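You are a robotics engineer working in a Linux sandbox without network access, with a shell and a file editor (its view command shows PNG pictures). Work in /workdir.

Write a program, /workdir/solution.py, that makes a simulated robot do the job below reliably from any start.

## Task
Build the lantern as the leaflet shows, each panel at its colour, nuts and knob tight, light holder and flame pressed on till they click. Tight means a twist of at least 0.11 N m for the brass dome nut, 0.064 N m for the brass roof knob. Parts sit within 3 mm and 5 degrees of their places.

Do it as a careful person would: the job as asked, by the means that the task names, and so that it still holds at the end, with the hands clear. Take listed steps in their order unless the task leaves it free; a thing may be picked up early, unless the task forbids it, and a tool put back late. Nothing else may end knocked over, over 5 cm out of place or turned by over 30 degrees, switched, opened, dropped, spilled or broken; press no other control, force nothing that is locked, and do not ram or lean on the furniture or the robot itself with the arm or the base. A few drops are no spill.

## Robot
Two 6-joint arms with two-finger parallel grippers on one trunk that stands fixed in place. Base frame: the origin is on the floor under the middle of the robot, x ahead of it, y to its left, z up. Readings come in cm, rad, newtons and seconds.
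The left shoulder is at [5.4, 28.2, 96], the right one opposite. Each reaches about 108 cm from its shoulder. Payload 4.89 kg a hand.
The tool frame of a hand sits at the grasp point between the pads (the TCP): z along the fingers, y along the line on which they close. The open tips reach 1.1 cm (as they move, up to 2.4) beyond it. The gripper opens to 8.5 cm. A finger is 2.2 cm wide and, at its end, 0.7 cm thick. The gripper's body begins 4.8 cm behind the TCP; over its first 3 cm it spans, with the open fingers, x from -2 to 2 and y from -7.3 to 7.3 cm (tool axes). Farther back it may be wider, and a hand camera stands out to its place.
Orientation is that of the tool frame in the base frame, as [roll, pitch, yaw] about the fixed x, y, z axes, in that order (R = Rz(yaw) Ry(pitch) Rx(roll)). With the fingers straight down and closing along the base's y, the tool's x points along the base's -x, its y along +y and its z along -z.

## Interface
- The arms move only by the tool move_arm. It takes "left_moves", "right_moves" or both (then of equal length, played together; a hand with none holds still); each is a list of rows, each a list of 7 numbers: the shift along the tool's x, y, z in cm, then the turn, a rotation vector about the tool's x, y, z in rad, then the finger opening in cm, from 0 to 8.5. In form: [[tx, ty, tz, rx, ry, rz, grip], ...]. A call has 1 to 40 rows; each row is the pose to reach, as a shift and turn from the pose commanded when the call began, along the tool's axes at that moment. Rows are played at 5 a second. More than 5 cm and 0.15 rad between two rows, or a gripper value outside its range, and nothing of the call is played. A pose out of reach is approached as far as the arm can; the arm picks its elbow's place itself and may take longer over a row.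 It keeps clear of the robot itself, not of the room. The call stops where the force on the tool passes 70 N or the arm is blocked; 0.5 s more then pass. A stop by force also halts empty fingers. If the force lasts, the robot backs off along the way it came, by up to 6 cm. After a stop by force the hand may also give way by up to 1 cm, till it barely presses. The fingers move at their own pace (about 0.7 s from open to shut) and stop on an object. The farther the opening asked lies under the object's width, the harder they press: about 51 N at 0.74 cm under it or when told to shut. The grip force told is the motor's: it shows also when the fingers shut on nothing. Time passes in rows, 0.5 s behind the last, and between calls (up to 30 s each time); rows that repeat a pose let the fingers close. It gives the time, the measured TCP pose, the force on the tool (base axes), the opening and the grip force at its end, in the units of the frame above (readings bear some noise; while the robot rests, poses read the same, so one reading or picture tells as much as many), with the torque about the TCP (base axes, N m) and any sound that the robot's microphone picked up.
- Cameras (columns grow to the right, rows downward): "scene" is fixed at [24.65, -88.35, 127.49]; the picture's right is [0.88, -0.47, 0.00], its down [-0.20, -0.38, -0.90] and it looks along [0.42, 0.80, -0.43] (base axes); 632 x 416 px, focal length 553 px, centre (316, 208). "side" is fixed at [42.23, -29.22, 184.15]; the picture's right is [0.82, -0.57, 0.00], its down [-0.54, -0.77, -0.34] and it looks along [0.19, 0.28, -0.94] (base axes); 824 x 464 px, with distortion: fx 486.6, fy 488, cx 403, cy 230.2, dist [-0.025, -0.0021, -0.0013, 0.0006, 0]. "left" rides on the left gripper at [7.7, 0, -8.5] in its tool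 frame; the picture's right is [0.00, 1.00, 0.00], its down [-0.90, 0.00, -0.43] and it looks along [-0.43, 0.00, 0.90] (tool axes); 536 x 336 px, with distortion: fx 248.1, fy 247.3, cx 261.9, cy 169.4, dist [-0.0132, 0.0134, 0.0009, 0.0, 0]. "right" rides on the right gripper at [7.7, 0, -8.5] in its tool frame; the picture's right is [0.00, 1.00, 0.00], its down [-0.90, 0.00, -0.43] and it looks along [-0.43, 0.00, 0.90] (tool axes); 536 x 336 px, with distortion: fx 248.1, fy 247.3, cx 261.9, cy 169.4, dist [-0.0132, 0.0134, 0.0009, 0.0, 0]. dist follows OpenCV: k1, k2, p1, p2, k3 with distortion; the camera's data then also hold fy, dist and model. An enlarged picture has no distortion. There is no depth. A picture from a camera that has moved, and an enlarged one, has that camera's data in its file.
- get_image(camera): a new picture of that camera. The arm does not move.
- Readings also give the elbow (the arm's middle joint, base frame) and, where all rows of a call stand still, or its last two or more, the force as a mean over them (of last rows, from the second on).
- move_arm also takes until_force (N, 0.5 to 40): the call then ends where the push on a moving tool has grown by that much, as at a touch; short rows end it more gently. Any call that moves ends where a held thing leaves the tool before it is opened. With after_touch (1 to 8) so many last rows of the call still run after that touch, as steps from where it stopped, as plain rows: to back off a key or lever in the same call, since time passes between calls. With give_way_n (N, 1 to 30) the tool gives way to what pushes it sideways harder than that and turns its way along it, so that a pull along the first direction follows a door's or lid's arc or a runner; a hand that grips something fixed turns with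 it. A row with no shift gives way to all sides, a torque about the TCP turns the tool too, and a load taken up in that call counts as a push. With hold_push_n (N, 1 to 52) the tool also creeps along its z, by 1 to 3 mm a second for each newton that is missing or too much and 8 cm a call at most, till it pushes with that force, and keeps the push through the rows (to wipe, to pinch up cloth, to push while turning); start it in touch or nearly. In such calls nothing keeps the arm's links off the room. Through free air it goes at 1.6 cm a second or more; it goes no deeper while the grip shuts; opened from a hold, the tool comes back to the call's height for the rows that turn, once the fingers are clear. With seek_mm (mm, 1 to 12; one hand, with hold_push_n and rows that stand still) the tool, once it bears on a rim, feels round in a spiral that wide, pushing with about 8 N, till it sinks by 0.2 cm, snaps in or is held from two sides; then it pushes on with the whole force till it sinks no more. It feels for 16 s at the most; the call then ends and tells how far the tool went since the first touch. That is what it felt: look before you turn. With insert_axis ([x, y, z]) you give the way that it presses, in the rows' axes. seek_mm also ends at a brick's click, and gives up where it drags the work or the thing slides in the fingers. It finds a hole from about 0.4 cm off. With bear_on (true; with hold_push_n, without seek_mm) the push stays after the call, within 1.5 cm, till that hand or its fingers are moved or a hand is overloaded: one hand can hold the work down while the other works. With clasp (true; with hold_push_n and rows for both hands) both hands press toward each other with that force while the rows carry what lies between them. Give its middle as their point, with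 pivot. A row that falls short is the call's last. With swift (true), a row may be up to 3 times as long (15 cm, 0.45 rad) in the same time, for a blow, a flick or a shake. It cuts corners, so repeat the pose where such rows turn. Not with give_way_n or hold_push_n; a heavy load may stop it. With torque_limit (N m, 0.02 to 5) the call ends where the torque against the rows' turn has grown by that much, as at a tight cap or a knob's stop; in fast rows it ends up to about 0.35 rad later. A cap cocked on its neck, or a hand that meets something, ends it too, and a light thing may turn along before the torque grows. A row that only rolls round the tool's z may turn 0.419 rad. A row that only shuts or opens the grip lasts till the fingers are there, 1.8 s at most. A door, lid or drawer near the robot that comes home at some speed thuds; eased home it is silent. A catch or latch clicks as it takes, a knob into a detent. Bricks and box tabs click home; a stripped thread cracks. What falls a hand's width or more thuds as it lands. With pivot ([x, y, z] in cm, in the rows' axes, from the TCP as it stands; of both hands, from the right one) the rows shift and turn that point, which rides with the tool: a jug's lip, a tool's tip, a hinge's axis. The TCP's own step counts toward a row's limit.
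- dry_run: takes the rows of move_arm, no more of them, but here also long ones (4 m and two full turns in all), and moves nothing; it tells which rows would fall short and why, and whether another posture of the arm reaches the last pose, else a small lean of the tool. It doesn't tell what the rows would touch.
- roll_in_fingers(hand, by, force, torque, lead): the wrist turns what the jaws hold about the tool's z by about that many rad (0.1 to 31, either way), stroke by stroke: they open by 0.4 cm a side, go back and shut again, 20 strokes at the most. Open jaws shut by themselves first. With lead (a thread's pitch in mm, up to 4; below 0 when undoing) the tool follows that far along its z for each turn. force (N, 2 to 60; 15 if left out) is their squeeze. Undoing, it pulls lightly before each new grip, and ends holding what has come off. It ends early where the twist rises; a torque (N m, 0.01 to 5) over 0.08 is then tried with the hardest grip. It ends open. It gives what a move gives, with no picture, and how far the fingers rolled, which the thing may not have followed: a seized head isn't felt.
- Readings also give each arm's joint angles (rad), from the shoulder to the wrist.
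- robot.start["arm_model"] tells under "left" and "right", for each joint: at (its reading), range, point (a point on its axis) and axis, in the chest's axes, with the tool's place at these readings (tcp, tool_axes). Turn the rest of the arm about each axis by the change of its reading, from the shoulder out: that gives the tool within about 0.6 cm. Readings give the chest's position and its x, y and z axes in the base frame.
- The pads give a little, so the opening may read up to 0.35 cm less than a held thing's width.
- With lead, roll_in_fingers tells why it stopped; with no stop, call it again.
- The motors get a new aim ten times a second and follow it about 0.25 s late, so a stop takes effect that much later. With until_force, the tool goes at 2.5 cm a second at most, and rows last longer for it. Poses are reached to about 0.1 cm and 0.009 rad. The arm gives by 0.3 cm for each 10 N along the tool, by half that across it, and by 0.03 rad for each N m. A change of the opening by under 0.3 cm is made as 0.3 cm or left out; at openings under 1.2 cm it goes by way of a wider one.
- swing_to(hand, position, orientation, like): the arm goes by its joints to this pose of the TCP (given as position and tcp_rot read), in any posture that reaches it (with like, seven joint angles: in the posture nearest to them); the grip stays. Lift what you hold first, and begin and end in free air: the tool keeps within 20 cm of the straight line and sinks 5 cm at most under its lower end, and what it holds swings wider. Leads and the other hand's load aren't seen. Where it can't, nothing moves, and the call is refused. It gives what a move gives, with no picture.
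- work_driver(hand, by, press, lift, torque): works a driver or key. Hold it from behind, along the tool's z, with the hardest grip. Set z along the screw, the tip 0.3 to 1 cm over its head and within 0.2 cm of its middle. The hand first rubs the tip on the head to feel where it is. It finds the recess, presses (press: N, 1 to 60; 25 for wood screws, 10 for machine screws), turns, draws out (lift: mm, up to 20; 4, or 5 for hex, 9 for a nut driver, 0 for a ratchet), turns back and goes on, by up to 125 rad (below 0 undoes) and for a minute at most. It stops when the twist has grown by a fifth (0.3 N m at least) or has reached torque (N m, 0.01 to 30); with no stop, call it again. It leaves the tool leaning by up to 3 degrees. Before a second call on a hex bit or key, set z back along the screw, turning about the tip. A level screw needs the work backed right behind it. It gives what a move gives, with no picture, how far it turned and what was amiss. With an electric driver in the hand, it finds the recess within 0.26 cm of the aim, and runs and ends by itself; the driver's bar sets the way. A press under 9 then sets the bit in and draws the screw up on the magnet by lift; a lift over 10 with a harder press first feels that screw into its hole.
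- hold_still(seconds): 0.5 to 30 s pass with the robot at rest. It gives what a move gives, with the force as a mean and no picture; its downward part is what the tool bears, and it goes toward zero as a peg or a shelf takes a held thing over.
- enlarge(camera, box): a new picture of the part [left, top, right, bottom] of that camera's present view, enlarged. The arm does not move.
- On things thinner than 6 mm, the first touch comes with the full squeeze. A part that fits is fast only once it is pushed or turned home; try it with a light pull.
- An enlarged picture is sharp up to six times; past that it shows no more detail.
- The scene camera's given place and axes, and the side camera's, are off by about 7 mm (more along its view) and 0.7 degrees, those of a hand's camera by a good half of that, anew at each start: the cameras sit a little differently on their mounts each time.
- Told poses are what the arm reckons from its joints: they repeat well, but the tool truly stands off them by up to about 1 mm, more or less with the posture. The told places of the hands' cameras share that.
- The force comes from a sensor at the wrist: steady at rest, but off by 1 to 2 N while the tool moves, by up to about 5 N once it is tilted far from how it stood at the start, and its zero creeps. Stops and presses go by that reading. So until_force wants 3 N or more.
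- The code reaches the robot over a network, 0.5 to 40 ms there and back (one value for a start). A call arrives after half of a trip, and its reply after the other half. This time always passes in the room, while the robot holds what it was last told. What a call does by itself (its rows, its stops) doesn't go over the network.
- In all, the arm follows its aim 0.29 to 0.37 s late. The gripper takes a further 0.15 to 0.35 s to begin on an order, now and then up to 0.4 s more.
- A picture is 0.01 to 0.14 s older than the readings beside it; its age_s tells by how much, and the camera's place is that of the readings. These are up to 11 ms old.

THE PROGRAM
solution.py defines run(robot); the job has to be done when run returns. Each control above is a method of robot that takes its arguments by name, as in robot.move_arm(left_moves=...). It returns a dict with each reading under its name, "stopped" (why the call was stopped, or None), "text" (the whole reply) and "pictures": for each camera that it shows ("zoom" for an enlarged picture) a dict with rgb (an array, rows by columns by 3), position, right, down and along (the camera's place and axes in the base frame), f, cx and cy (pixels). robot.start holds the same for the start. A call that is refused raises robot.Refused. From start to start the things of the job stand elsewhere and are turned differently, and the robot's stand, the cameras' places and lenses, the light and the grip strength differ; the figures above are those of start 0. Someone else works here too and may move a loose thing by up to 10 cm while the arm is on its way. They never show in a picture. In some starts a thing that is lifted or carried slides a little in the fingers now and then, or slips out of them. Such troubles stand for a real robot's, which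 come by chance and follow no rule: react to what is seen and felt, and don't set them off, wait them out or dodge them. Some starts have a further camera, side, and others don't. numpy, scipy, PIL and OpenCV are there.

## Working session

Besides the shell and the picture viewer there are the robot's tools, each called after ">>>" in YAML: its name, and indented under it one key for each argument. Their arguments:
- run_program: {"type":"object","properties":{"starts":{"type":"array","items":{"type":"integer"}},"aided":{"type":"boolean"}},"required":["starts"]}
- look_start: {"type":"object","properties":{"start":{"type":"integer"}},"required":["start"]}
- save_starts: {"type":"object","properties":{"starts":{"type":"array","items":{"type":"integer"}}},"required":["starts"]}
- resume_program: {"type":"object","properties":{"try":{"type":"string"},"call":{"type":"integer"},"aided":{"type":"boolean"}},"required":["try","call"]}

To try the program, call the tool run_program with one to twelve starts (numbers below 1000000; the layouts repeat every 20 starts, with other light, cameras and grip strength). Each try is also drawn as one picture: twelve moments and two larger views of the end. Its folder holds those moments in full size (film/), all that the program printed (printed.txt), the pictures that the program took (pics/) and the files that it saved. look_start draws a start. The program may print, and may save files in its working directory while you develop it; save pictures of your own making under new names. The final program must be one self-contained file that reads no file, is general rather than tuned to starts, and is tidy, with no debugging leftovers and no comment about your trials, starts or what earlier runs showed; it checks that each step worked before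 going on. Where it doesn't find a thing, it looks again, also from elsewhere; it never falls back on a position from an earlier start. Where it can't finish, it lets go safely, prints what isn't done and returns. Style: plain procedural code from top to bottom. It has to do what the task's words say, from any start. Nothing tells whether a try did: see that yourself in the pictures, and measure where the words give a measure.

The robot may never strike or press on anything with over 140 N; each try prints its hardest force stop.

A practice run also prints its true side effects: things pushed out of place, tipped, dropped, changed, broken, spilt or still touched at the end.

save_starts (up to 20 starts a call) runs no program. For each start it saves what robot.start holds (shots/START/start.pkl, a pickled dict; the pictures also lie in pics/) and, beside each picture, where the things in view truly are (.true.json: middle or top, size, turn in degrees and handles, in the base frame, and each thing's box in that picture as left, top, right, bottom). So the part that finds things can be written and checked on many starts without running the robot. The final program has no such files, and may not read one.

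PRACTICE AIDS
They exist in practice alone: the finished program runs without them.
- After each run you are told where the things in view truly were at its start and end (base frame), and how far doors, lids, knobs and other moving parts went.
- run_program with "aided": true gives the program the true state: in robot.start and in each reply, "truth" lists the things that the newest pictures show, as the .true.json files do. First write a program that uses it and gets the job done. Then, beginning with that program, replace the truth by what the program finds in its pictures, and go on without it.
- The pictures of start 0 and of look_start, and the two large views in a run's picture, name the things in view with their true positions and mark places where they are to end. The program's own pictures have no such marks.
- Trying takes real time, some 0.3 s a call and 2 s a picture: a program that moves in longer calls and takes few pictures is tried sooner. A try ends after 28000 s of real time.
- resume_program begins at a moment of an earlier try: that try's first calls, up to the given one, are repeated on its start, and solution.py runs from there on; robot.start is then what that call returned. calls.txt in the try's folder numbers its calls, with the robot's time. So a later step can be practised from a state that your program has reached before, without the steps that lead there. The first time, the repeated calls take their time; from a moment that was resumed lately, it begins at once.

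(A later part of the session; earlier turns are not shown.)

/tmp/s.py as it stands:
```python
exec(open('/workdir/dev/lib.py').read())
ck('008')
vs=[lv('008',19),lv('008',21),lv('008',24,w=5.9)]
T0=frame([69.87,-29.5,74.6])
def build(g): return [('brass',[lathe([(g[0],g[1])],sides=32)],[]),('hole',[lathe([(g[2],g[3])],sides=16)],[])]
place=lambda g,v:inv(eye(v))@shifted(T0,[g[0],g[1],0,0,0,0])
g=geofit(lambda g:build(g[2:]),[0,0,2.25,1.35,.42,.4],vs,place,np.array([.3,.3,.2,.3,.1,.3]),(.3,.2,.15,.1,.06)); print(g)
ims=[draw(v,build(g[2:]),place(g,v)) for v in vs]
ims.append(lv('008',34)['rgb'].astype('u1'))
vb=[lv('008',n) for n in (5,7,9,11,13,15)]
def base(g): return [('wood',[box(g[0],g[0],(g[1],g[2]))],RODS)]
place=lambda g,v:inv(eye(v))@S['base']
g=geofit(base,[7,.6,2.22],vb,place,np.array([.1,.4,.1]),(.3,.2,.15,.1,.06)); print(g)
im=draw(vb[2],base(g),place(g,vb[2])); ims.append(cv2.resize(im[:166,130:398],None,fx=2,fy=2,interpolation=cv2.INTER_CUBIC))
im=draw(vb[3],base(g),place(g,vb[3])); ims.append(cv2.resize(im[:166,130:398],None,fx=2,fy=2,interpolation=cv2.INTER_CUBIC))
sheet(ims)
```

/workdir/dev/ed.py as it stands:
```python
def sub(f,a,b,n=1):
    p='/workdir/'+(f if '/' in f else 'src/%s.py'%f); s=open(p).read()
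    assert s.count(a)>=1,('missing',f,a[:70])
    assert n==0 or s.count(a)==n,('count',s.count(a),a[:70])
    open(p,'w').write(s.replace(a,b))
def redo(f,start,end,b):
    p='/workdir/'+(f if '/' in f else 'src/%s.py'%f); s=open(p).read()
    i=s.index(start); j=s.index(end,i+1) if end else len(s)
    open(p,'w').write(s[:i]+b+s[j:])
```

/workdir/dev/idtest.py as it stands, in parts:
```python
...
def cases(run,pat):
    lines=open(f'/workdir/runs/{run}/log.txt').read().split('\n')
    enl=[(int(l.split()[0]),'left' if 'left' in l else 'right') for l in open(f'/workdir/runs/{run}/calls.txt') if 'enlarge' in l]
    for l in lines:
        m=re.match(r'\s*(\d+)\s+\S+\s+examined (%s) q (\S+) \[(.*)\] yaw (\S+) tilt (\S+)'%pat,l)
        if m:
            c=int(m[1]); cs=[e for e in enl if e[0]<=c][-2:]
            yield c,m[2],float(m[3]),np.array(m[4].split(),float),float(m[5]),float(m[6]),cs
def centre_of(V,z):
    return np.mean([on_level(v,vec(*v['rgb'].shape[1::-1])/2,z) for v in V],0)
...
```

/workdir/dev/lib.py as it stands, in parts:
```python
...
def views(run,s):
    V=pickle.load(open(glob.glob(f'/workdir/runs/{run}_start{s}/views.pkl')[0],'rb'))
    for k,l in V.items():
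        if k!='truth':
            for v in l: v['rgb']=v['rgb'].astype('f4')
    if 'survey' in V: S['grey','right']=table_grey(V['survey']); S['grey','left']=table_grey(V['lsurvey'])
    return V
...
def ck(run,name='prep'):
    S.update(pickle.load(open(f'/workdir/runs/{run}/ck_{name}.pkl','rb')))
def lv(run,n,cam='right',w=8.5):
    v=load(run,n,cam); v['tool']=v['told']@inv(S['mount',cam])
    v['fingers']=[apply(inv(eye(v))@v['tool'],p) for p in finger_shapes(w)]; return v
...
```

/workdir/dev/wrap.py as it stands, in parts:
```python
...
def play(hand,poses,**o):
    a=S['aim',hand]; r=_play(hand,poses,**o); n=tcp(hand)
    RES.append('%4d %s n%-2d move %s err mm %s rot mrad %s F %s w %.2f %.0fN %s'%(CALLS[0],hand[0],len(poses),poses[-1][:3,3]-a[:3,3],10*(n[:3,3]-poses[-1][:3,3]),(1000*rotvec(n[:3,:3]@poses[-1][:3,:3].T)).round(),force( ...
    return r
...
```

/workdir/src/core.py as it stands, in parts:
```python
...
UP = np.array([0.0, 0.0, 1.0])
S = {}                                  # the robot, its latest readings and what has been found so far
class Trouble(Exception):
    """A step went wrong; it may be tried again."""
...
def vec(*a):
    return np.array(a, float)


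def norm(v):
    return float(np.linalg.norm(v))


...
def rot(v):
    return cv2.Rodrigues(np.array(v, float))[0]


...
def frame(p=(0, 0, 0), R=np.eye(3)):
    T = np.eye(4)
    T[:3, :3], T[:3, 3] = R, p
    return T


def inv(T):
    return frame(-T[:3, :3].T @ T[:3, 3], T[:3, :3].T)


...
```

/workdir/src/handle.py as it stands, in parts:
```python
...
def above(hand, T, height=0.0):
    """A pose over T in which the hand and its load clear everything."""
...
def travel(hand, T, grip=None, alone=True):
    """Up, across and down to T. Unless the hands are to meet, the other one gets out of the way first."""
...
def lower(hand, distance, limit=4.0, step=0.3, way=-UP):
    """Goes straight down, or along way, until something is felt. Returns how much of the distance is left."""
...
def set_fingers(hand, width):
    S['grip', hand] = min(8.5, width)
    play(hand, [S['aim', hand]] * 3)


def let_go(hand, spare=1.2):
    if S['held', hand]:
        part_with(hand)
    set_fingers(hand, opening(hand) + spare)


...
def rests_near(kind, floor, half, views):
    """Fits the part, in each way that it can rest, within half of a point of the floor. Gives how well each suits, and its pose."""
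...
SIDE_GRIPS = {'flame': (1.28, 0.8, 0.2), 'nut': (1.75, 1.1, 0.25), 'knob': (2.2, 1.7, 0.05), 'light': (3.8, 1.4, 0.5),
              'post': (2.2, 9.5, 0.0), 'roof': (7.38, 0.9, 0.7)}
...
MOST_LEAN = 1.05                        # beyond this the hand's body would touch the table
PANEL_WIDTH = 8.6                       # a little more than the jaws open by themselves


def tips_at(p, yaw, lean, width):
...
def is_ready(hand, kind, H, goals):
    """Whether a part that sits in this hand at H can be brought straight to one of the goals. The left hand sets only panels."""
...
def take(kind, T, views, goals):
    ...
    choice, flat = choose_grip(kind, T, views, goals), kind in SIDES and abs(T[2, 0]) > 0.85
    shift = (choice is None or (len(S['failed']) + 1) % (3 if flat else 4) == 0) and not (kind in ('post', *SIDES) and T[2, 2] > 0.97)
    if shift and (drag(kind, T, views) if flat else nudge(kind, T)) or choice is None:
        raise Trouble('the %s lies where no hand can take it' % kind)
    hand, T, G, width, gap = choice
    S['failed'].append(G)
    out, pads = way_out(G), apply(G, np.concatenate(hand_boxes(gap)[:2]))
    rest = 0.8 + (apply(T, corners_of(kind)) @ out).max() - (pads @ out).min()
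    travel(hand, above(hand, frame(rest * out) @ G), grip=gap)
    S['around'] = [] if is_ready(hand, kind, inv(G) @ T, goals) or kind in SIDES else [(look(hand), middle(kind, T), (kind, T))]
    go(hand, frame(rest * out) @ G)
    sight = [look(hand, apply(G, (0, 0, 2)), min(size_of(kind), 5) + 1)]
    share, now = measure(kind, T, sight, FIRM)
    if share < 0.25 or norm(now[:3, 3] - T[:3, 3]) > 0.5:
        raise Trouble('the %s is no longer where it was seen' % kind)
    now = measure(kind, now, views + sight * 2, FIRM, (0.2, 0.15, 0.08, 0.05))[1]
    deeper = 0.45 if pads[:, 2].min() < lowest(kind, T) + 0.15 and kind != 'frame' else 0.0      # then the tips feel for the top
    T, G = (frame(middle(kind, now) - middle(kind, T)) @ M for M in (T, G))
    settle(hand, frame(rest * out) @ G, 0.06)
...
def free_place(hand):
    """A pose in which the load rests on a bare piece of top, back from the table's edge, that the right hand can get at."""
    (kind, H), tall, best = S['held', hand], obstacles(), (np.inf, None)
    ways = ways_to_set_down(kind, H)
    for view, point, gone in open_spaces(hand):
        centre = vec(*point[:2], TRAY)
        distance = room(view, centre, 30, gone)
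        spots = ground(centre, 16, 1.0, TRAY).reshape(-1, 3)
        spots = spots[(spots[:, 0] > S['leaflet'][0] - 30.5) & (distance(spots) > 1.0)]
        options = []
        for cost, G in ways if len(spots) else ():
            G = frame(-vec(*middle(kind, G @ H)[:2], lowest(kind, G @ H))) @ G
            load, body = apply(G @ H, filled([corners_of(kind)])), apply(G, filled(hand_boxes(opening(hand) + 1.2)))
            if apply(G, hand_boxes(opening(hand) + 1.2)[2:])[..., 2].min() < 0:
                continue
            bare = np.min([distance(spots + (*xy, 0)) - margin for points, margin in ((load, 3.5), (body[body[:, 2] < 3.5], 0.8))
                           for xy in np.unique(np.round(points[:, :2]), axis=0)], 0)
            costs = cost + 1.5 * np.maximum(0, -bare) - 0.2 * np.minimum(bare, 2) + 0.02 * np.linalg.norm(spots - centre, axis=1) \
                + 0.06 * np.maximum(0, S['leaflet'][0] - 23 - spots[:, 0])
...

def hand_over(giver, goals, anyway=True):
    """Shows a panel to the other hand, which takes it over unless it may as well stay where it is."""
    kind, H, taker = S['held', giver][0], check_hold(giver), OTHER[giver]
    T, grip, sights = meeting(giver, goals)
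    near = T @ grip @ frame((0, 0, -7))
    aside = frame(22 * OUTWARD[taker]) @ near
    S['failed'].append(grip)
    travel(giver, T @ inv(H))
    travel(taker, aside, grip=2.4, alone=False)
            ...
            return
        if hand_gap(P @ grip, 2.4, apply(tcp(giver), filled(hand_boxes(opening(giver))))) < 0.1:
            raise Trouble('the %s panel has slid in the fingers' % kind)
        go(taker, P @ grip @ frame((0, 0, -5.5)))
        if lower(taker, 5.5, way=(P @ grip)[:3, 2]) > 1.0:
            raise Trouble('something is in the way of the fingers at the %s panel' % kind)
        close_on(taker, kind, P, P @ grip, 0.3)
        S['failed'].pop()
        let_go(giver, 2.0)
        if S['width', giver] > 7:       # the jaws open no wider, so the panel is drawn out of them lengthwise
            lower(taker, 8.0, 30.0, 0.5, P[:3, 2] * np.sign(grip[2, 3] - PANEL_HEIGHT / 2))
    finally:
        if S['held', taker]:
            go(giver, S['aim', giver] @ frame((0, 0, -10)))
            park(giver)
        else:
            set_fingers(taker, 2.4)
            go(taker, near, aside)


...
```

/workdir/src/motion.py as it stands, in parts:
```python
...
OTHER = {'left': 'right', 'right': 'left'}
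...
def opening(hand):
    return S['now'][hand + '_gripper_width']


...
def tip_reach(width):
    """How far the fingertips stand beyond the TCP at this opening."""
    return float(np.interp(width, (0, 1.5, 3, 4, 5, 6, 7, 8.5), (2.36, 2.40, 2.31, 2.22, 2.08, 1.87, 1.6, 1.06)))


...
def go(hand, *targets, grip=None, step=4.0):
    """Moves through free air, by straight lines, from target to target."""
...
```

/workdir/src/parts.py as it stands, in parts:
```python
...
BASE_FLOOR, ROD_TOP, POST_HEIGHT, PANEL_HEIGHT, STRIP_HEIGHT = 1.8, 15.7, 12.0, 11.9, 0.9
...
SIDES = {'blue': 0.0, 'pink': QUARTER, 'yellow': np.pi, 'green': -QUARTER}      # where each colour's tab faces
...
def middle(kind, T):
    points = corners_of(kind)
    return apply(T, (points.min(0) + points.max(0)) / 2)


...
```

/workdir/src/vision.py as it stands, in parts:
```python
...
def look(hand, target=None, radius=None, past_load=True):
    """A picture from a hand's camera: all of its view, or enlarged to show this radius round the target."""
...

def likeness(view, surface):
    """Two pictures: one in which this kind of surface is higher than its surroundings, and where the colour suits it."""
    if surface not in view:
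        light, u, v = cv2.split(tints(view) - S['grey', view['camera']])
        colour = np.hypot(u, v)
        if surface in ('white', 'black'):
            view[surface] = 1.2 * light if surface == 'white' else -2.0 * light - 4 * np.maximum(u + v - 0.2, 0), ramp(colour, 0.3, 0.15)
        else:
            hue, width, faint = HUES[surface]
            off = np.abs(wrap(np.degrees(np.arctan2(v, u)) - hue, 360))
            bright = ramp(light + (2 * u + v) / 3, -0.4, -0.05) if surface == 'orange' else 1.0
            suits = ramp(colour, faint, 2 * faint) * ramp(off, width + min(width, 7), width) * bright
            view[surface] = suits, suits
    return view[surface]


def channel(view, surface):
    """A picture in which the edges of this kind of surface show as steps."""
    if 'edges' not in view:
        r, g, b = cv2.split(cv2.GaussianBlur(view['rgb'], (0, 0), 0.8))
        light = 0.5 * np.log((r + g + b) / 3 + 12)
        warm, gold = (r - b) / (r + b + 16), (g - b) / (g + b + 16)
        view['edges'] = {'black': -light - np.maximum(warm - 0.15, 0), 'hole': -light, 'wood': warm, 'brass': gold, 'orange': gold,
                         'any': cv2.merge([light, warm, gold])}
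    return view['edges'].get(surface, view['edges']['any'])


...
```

View /tmp/a.png

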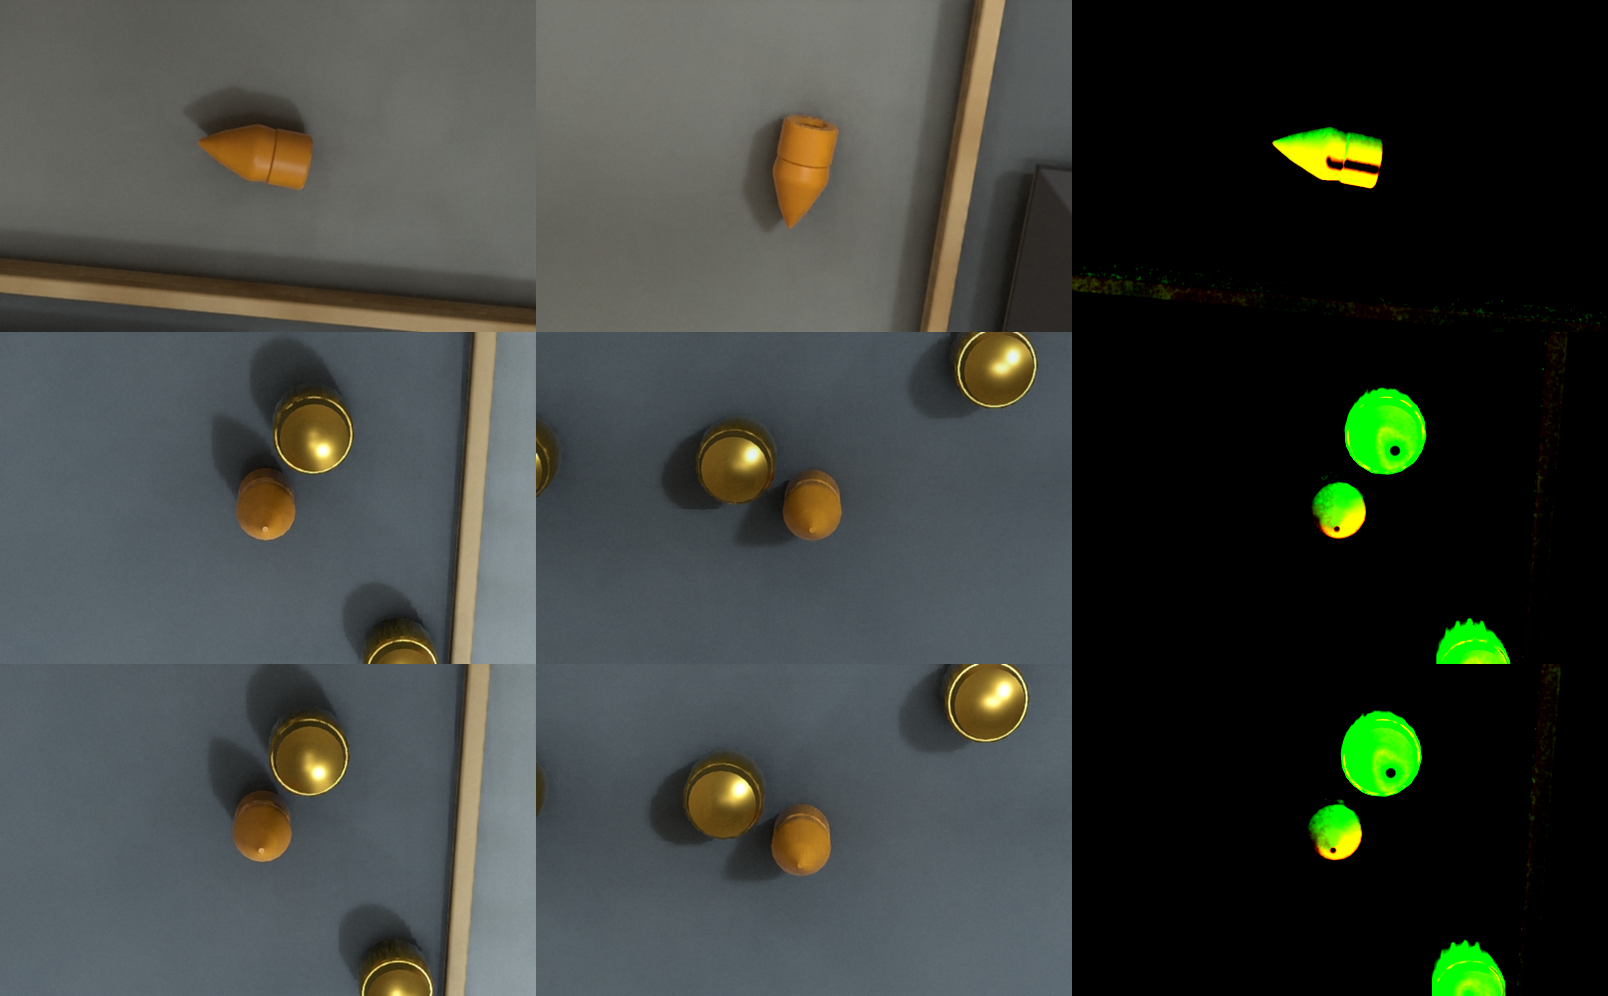

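```bash
cd /workdir && cat > /tmp/t9.py <<'EOF'
import sys; runs=sys.argv[2:]; R=eval(sys.argv[1]); sys.argv=['x']
__name__='t'
exec(open('/workdir/dev/idtest.py').read())
src=open('/workdir/src/vision.py').read(); i=src.index('def likeness'); exec(src[i:src.index('def channel')].replace('-0.4, -0.05','%s, %s'%R))
out={}
for run in runs:
    ck(run); n=0
    for c,kind,q,p,yaw,tilt,cs in cases(run,'flame|nut|knob'):
        if q<1.05 and not (run=='025_start66' and c in(223,298)): continue
        if kind=='nut':
            n+=1
            if n>2: continue
        V=[lv(run,k,'right' if p[1]<12 else 'left') for k,cam in cs]
        z=p[2] if tilt<10 else p[2]-.7
        m=centre_of(V,z+.8) if tilt>10 else p
        if q==0: m=vec(69.17,-36.77,0)
        r={k:max([0]+[q for q,T in rests_near(k,vec(*m[:2],z),2.2,V)]) for k in {kind,'flame'}}
        out.setdefault((kind,tilt>10),[]).append('%.2f'%r['flame'] if kind=='flame' else '%.2f/%.2f'%(r['flame'],r[kind]))
for k,v in out.items(): print(k,' '.join(v))
EOF
(timeout 570 python3 /tmp/t9.py "(-0.4,-0.05)" $(cd runs; ls -d 025_start*) > /tmp/o1.txt 2>&1 &  timeout 570 python3 /tmp/t9.py "(-0.75,-0.35)" $(cd runs; ls -d 025_start*) > /tmp/o2.txt 2>&1; wait); cat /tmp/o1.txt; echo; cat /tmp/o2.txt
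```

```text
('flame', True) 1.59 1.57 1.61 1.70 1.61 1.59 1.40 1.59 1.66 1.42 1.59 1.50 1.44 1.56 1.51 1.51 1.64 1.73 1.77 1.69
('flame', False) 1.38 1.40 1.24 1.40 1.40 1.45 1.37 1.40 0.00 1.01 1.29 1.31 1.49 1.37
('nut', False) 0.00/1.33 0.00/1.31 0.00/1.40 0.00/1.41 0.00/1.34 0.00/1.40 0.00/1.29 0.00/1.30 0.00/1.28 0.00/1.23 0.00/1.35 0.00/1.29 0.00/1.35 0.00/1.26 0.00/1.34 0.00/1.29 0.00/1.31 0.00/1.30 0.00/1.40 0.00/1.35 0.00/1.34 0.00/1.34 0.00/1.40 0.00/1.32
('knob', True) 0.00/1.63 0.00/1.60 0.00/1.46 0.00/1.65 0.00/1.57 0.00/1.54 0.00/1.62 0.00/1.58 0.00/1.64 0.00/1.64 0.00/1.23 0.00/1.61 0.00/1.69 0.00/1.66 0.00/1.68 0.00/1.58 0.00/1.68 0.00/1.46 0.51/1.60 0.00/1.67
('knob', False) 0.00/1.69 0.00/1.68 0.00/1.45 0.00/1.67 0.00/1.64 0.00/1.67 0.00/1.65 0.00/1.52 0.00/1.54 0.00/1.41 0.00/1.62 0.00/1.69 0.00/1.46 0.00/1.65

('flame', True) 1.63 1.69 1.67 1.72 1.62 1.64 1.46 1.68 1.72 1.55 1.66 1.57 1.50 1.71 1.55 1.54 1.66 1.74 1.77 1.69
('flame', False) 1.48 1.46 1.41 1.50 1.41 1.45 1.44 1.48 1.33 1.30 1.49 1.56 1.59 1.39
('nut', False) 0.00/1.33 0.84/1.31 0.76/1.40 0.76/1.41 0.78/1.34 0.85/1.40 0.90/1.29 0.60/1.30 0.79/1.28 0.86/1.23 0.83/1.35 0.81/1.29 1.36/1.35 0.75/1.26 0.81/1.34 0.82/1.29 0.73/1.31 0.71/1.30 0.00/1.40 0.75/1.35 0.88/1.34 0.80/1.34 0.95/1.40 0.92/1.32
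('knob', True) 0.77/1.63 0.69/1.60 0.71/1.46 0.76/1.65 0.69/1.57 0.89/1.54 0.00/1.62 0.00/1.58 0.70/1.64 0.00/1.64 0.62/1.23 0.57/1.61 0.00/1.69 0.00/1.66 0.00/1.68 0.85/1.58 0.70/1.68 0.79/1.46 0.78/1.60 0.64/1.67
('knob', False) 0.00/1.69 0.00/1.68 0.00/1.45 0.83/1.67 0.00/1.64 0.00/1.67 0.00/1.65 0.00/1.52 0.00/1.54 0.00/1.41 0.00/1.62 0.00/1.69 0.00/1.46 0.00/1.65
```

```bash
cd /workdir && (timeout 570 python3 /tmp/t9.py "(-0.55,-0.2)" $(cd runs; ls -d 025_start*) > /tmp/o1.txt 2>&1 &  timeout 570 python3 /tmp/t9.py "(-0.6,-0.1)" $(cd runs; ls -d 025_start*) > /tmp/o2.txt 2>&1; wait); cat /tmp/o1.txt; echo; cat /tmp/o2.txt
```

```text
('flame', True) 1.62 1.66 1.65 1.71 1.62 1.64 1.44 1.65 1.71 1.51 1.64 1.55 1.48 1.67 1.54 1.53 1.66 1.74 1.77 1.69
('flame', False) 1.47 1.45 1.38 1.49 1.41 1.45 1.43 1.47 1.17 1.15 1.43 1.48 1.58 1.39
('nut', False) 0.70/1.33 0.66/1.31 0.00/1.40 0.00/1.41 0.00/1.34 0.69/1.40 0.78/1.29 0.72/1.30 0.63/1.28 0.71/1.23 0.00/1.35 0.00/1.29 1.20/1.35 0.00/1.26 0.00/1.34 0.00/1.29 0.00/1.31 0.00/1.30 0.00/1.40 0.00/1.35 0.74/1.34 0.72/1.34 0.82/1.40 0.78/1.32
('knob', True) 0.68/1.63 0.00/1.60 0.00/1.46 0.57/1.65 0.56/1.57 0.75/1.54 0.00/1.62 0.00/1.58 0.00/1.64 0.00/1.64 0.00/1.23 0.00/1.61 0.00/1.69 0.00/1.66 0.00/1.68 0.39/1.58 0.00/1.68 0.63/1.46 0.63/1.60 0.49/1.67
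('knob', False) 0.00/1.69 0.00/1.68 0.00/1.45 0.58/1.67 0.00/1.64 0.00/1.67 0.00/1.65 0.00/1.52 0.00/1.54 0.00/1.41 0.00/1.62 0.00/1.69 0.00/1.46 0.00/1.65

('flame', True) 1.61 1.65 1.65 1.71 1.62 1.63 1.43 1.64 1.70 1.49 1.63 1.55 1.47 1.65 1.54 1.53 1.65 1.73 1.77 1.69
('flame', False) 1.44 1.44 1.33 1.46 1.41 1.45 1.41 1.45 1.14 1.12 1.39 1.44 1.56 1.38
('nut', False) 0.64/1.33 0.62/1.31 0.00/1.40 0.00/1.41 0.00/1.34 0.00/1.40 0.73/1.29 0.00/1.30 0.00/1.28 0.66/1.23 0.00/1.35 0.00/1.29 1.17/1.35 0.00/1.26 0.00/1.34 0.00/1.29 0.00/1.31 0.00/1.30 0.00/1.40 0.00/1.35 0.68/1.34 0.67/1.34 0.76/1.40 0.73/1.32
('knob', True) 0.65/1.63 0.00/1.60 0.00/1.46 0.00/1.65 0.59/1.57 0.68/1.54 0.00/1.62 0.00/1.58 0.00/1.64 0.00/1.64 0.00/1.23 0.00/1.61 0.00/1.69 0.00/1.66 0.00/1.68 0.00/1.58 0.00/1.68 0.00/1.46 0.60/1.60 0.00/1.67
('knob', False) 0.00/1.69 0.00/1.68 0.00/1.45 0.00/1.67 0.00/1.64 0.00/1.67 0.00/1.65 0.00/1.52 0.00/1.54 0.00/1.41 0.00/1.62 0.00/1.69 0.00/1.46 0.00/1.65
```

```bash
cd /workdir && cat > /tmp/e1.py <<'EOF'
exec(open('/workdir/dev/ed.py').read())
sub('vision','-0.4, -0.05','-0.55, -0.2')
sub('handle',"""    travel(hand, above(hand, frame(rest * out) @ G), grip=gap)
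    S['around'] = [] if is_ready(hand, kind, inv(G) @ T, goals) or kind in SIDES else [(look(hand), middle(kind, T), (kind, T))]
""","""    S['around'] = [(look(views[0]['camera']), middle(kind, T), (kind, T))] if kind in SIDE_GRIPS else []
    travel(hand, above(hand, frame(rest * out) @ G), grip=gap)
""")
sub('handle',"""        spots = spots[(spots[:, 0] > S['leaflet'][0] - 30.5) & (distance(spots) > 1.0)]
        options = []
""","""        spots = spots[(spots[:, 0] > S['leaflet'][0] - 30.5) & (abs(spots[:, 1] - S['leaflet'][1]) < 45) & (distance(spots) > 1.0)]
        back, aside, from_lantern = *np.abs(spots - S['leaflet']).T[:2], np.linalg.norm(spots - S['base'][:3, 3], axis=1)
        awkward = 0.02 * np.linalg.norm(spots - centre, axis=1) + 0.06 * np.maximum(0, back - 23) + 0.05 * np.maximum(0, aside - 33)
        options = []
""")
sub('handle',"""            costs = cost + 1.5 * np.maximum(0, -bare) - 0.2 * np.minimum(bare, 2) + 0.02 * np.linalg.norm(spots - centre, axis=1) \\
                + 0.06 * np.maximum(0, S['leaflet'][0] - 23 - spots[:, 0])
""","""            costs = cost + awkward + 1.5 * np.maximum(0, -bare) - 0.2 * np.minimum(bare, 2) + 0.12 * (1 + G[2, 2]) * np.maximum(0, 22 - from_lantern)
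""")
sub('handle',"""        let_go(giver, 2.0)
        if S['width', giver] > 7:       # the jaws open no wider, so the panel is drawn out of them lengthwise
            lower(taker, 8.0, 30.0, 0.5, P[:3, 2] * np.sign(grip[2, 3] - PANEL_HEIGHT / 2))
""","""        if S['width', giver] > 7:
            rock_off(giver)
        let_go(giver, 2.0)
""")
sub('handle',"""def hand_over(giver""",'''def rock_off(hand):
    """Frees jaws that hold a panel by its edges while the other hand has it. They open no wider, so they are drawn off, rocking."""
    start, squeeze, tips = S['aim', hand], S['grip', hand], frame(tip_reach(8.5) * UP)
    set_fingers(hand, 8.5)
    try:
        for _ in range(2):
            if opening(hand) > WEDGED or S['aim', hand] is start:
                play(hand, [S['aim', hand] @ tips @ frame(-0.04 * k * UP, rot([0, 0.15 * np.sin(k * np.pi / 4), 0])) @ inv(tips) for k in range(1, 41)])
    finally:
        if opening(hand) > WEDGED:
            S['held', OTHER[hand]] = None
            go(hand, start, grip=squeeze)
            raise Trouble('the panel stays wedged in the %s hand' % hand)


def hand_over(giver''')
sub('handle',"""PANEL_WIDTH = 8.6                       # a little more than the jaws open by themselves
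""","""PANEL_WIDTH = 8.6                       # a little more than the jaws open by themselves
WEDGED = 8.57                           # open jaws that read more than this still have a panel between them
""")
EOF
python3 /tmp/e1.py; python3 /tmp/t6.py 2>&1 | tail -50; grep -n "w 8\.[56]" runs/025_start65/res.txt | tail -30 | cut -c1-200
```

```text
019_21 blue FAIL  slip@723(82,10,74.6 t82)E xEH xH xH xH xH xH xH xH xH xH x
019_31 blue FAIL  slip@947(50,-95,79.8 t90) x x
021_35 blue FAIL  slip@666(78,5,74.2 t90)0 x0 x0 x0 x0 x0 x
021_35 yellow ok  slip@964(77,35,74.5 t0)F
021_35 pink ok  slip@1074(68,1,74.2 t90)EH(stuck)
021_35 green FAIL  slip@1207(66,31,76.0 t90)EH slipEH slipE xEH slipE xEH slip
021_37 blue FAIL  slip@545(77,-2,75.5 t92)E xE xE xE x0 xE x0 x
021_37 yellow ok  slip@860(84,1,76.1 t90)EH(out)
021_37 pink ok  slip@984(80,11,75.2 t72)EH(out)H
021_37 green ok  slip@1111(68,17,74.8 t0)F
021_38 blue ok  slip@911(79,4,76.2 t90)EH slip0 x0 xEH(out)
021_38 yellow ok  slip@1183(63,11,74.7 t76)0 xEH(out)
021_38 pink FAIL  slip@1409(68,-108,78.3 t89)F xF xF xF x
021_38 green ok  slip@1676(80,-2,74.2 t77)EH(out)
021_42 blue FAIL  slip@753(79,7,72.3 t5)F x xHH x x xHH x x xH x
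021_42 yellow ok  slip@1167(76,24,74.5 t4)F
021_42 pink ok  slip
021_42 green ok  slip@1384(61,25,74.8 t0)F
021_43 blue ok  slip@532(76,11,73.6 t15)F x xHH
021_43 yellow ok  slip@816(73,18,74.5 t0)F
021_43 pink ok  slip@931(65,18,74.6 t0)F
021_43 green ok  slip@1047(57,17,74.5 t0)F x
021_44 blue ok  slip x@663(75,-23,76.6 t40)FH
021_44 yellow FAIL  slip@791(72,7,74.0 t0)F x xHH x x
021_44 pink ok  slip
021_44 green ok  slip@1303(60,23,74.9 t0)F slipE xEH(stuck)
021_45 blue FAIL  slip x@521(90,-7,74.2 t89)F xF
021_45 pink FAIL  slip@816(82,-14,74.6 t91)0 x0 x0 x
021_45 green FAIL  slip@1078(81,-14,74.1 t83)EH(stuck) x xHH
021_47 blue FAIL  slip@782(75,-1,74.3 t90)E xE x0 xE x0 x
021_47 yellow FAIL  slip@1102(84,-3,74.6 t90)E x0 x0 x0 x0 x
021_47 pink FAIL  slip@1400(77,23,74.7 t0)F x xHH
021_47 green ?  slip@1819(68,25,74.4 t4)F x xH
023_48 blue ok  slip@443(84,8,75.8 t94)E xE xEd xEH(stuck)
023_51 green ok  slip@587(58,34,76.0 t0)F
023_53 yellow FAIL  slip@443(68,5,74.3 t91)0d xE xEd xE xE xEd xE slip
023_53 pink ok  slip@791(69,32,77.0 t100)E xE xEd xEH(stuck)
023_54 blue ok  slip@353(80,-3,74.3 t79)EH(stuck)
023_54 pink FAIL  slip@560(62,15,74.7 t84)E x x
023_55 yellow ok  slip@433(77,35,76.0 t0)F
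023_56 yellow FAIL  slip@457(75,3,74.8 t88)E x0d xEd xE xE x0d xE
023_57 blue ok  slip@322(76,-3,76.2 t90)E xEd xEH slipE xEH(stuck)
023_57 yellow FAIL  slip@596(76,-5,75.1 t90)E xE xEd xE xE xEd x
023_57 pink ok  slip@936(75,14,74.7 t0)F
023_58 pink ok  slip@462(69,20,87.6 t180)FH
023_58 green ok  slip@588(61,18,77.9 t0)F
023_59 blue ok  slip@452(86,20,75.8 t90)E xEd xE xE xEd xEH(stuck)
025_61 blue ok  slip@686(91,16,74.0 t17)FHHH
025_65 green FAIL  slip@828(64,6,74.8 t79)E xE xEd xE xE xEd xE slipE slipEd xEH(stuck) slip
1121:1557 r n12 move [ 0.15 -0.23  1.42] err mm [-0.13  0.14 -0.61] rot mrad [ 3. -1.  5.] F [0.1 1.1 0.3] w 8.51 0N 
1122:1559 r n21 move [0. 0. 0.] err mm [-0.13  0.54 -0.11] rot mrad [3. 3. 4.] F [0.  0.8 0.2] w 8.51 0N 
1123:1560 r n3  move [0. 0. 0.] err mm [-0.13  0.64 -0.11] rot mrad [-2. -4.  1.] F [0.2 0.4 0.2] w 8.51 0N 
1124:1562 r n4  move [10.    0.06 -0.6 ] err mm [-0.02  0.09 -0.31] rot mrad [-0.  4.  3.] F [-0.6  0.6  0. ] w 8.51 0N 
1125:1564 r n21 move [0. 0. 0.] err mm [-0.22  0.29 -0.11] rot mrad [-1. -2. -0.] F [-0.2  0.8  0.1] w 8.51 0N 
1126:1565 r n3  move [0. 0. 0.] err mm [-0.22  0.29 -0.11] rot mrad [-2. -2.  3.] F [0.  0.9 0.3] w 8.51 0N 
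1127:1567 r n12 move [-12.89 -21.21   8.87] err mm [ 0.48 -0.37 -0.2 ] rot mrad [ 2. -2.  4.] F [0.3 1.6 0.3] w 8.51 0N 
1128:1569 r n13 move [-5.42 -4.07 -9.74] err mm [ 0.4  -0.89 -0.8 ] rot mrad [ 5. -4.  2.] F [-0.2  1.2  0.9] w 8.51 0N 
1129:1571 r n13 move [0. 0. 0.] err mm [ 0.3  -0.69 -0.9 ] rot mrad [ 2. -4.  6.] F [-0.1  0.7  0.7] w 8.51 0N 
1188:1654 r n12 move [-0.12 -0.24  1.43] err mm [-0.38 -0.06  0.09] rot mrad [ 1. -3. -6.] F [-0.2  1.6 -0.1] w 8.51 0N 
1189:1656 r n21 move [0. 0. 0.] err mm [-0.38 -0.06 -0.21] rot mrad [ 3.  1. -4.] F [ 0.3  1.2 -0.3] w 8.51 0N 
1190:1657 r n3  move [0. 0. 0.] err mm [-0.28 -0.06 -0.31] rot mrad [ 4.  2. -6.] F [-0.2  1.5  0.1] w 8.51 0N 
1191:1659 r n3  move [ 5.03 -4.97 -1.4 ] err mm [-0.6  -0.58 -0.01] rot mrad [ 3.  2. -5.] F [-0.3  1.7  0.8] w 8.51 0N 
1192:1661 r n21 move [0. 0. 0.] err mm [-0.7  -0.08  0.39] rot mrad [-0. -4. -6.] F [-0.3  1.4  0. ] w 8.51 0N 
1193:1662 r n3  move [0. 0. 0.] err mm [-0.8  -0.08  0.29] rot mrad [-1. -4. -2.] F [-0.1  1.5  0.1] w 8.51 0N 
1194:1664 r n12 move [ -7.86 -26.18   9.67] err mm [-2.22 -0.57 -0.9 ] rot mrad [-1. -2. -5.] F [0.  1.7 0.1] w 8.51 0N 
1195:1665 r n2  move [0.22 0.06 0.09] err mm [0.48 0.53 0.1 ] rot mrad [-2. -2. -5.] F [-0.5  2.3 -0.1] w 8.51 0N 
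1196:1667 r n13 move [20.34 -5.65 -9.74] err mm [ 0.42  0.12 -0.5 ] rot mrad [ 0.  2. -6.] F [-0.6  1.1  0. ] w 8.51 0N 
1197:1669 r n13 move [0. 0. 0.] err mm [ 0.32  0.22 -0.2 ] rot mrad [-0.  0. -4.] F [-0.1  1.3  0.3] w 8.51 0N 
1222:1700 r n12 move [ 0.13 -0.12  2.25] err mm [ 0.1  -0.28 -0.06] rot mrad [ 1. -4. -5.] F [-0.3  1.   0.2] w 8.51 0N 
1223:1702 r n21 move [0. 0. 0.] err mm [-0.1   0.22  0.24] rot mrad [ 5.  3. -5.] F [-0.1  1.2 -0.3] w 8.51 0N 
1224:1703 r n3  move [0. 0. 0.] err mm [0.   0.22 0.04] rot mrad [ 1. -6. -5.] F [0.  1.5 0.1] w 8.51 0N 
1225:1705 r n2  move [0.   0.   0.05] err mm [-0.1   0.22 -0.4 ] rot mrad [ 1. -6. -5.] F [-0.2  1.4  0. ] w 8.51 0N 
1226:1707 r n21 move [0. 0. 0.] err mm [-0.4  -0.08 -0.6 ] rot mrad [ 3. -0. -7.] F [-0.6  1.2  0.4] w 8.51 0N 
1227:1708 r n3  move [0. 0. 0.] err mm [-0.2   0.02 -0.4 ] rot mrad [ 2. -2. -4.] F [ 0.2  1.6 -0.2] w 8.51 0N 
1228:1710 r n12 move [ -7.86 -26.18   7.43] err mm [-1.02  0.33 -0.8 ] rot mrad [ 4. -4. -2.] F [-0.5  1.7  0.3] w 8.51 0N 
1229:1712 r n13 move [ 4.44 -9.17 -7.43] err mm [-1.65  0.63 -1.3 ] rot mrad [-2.  2. -3.] F [-0.4  1.9  0.2] w 8.51 0N 
1230:1713 r n2  move [ 0.17 -0.06  0.13] err mm [ 0.55 -0.07  0.  ] rot mrad [-2.  2. -5.] F [-0.7  1.7  0.1] w 8.51 0N 
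1231:1715 r n13 move [0. 0. 0.] err mm [ 0.55 -0.07  0.1 ] rot mrad [-1.  2. -6.] F [-0.5  1.7  0.3] w 8.51 0N 
1232:1717 r n2  move [0.   0.   0.23] err mm [ 0.75 -0.17 -0.2 ] rot mrad [-1.  2. -6.] F [-0.9  1.5 -0.2] w 8.51 0N 
```

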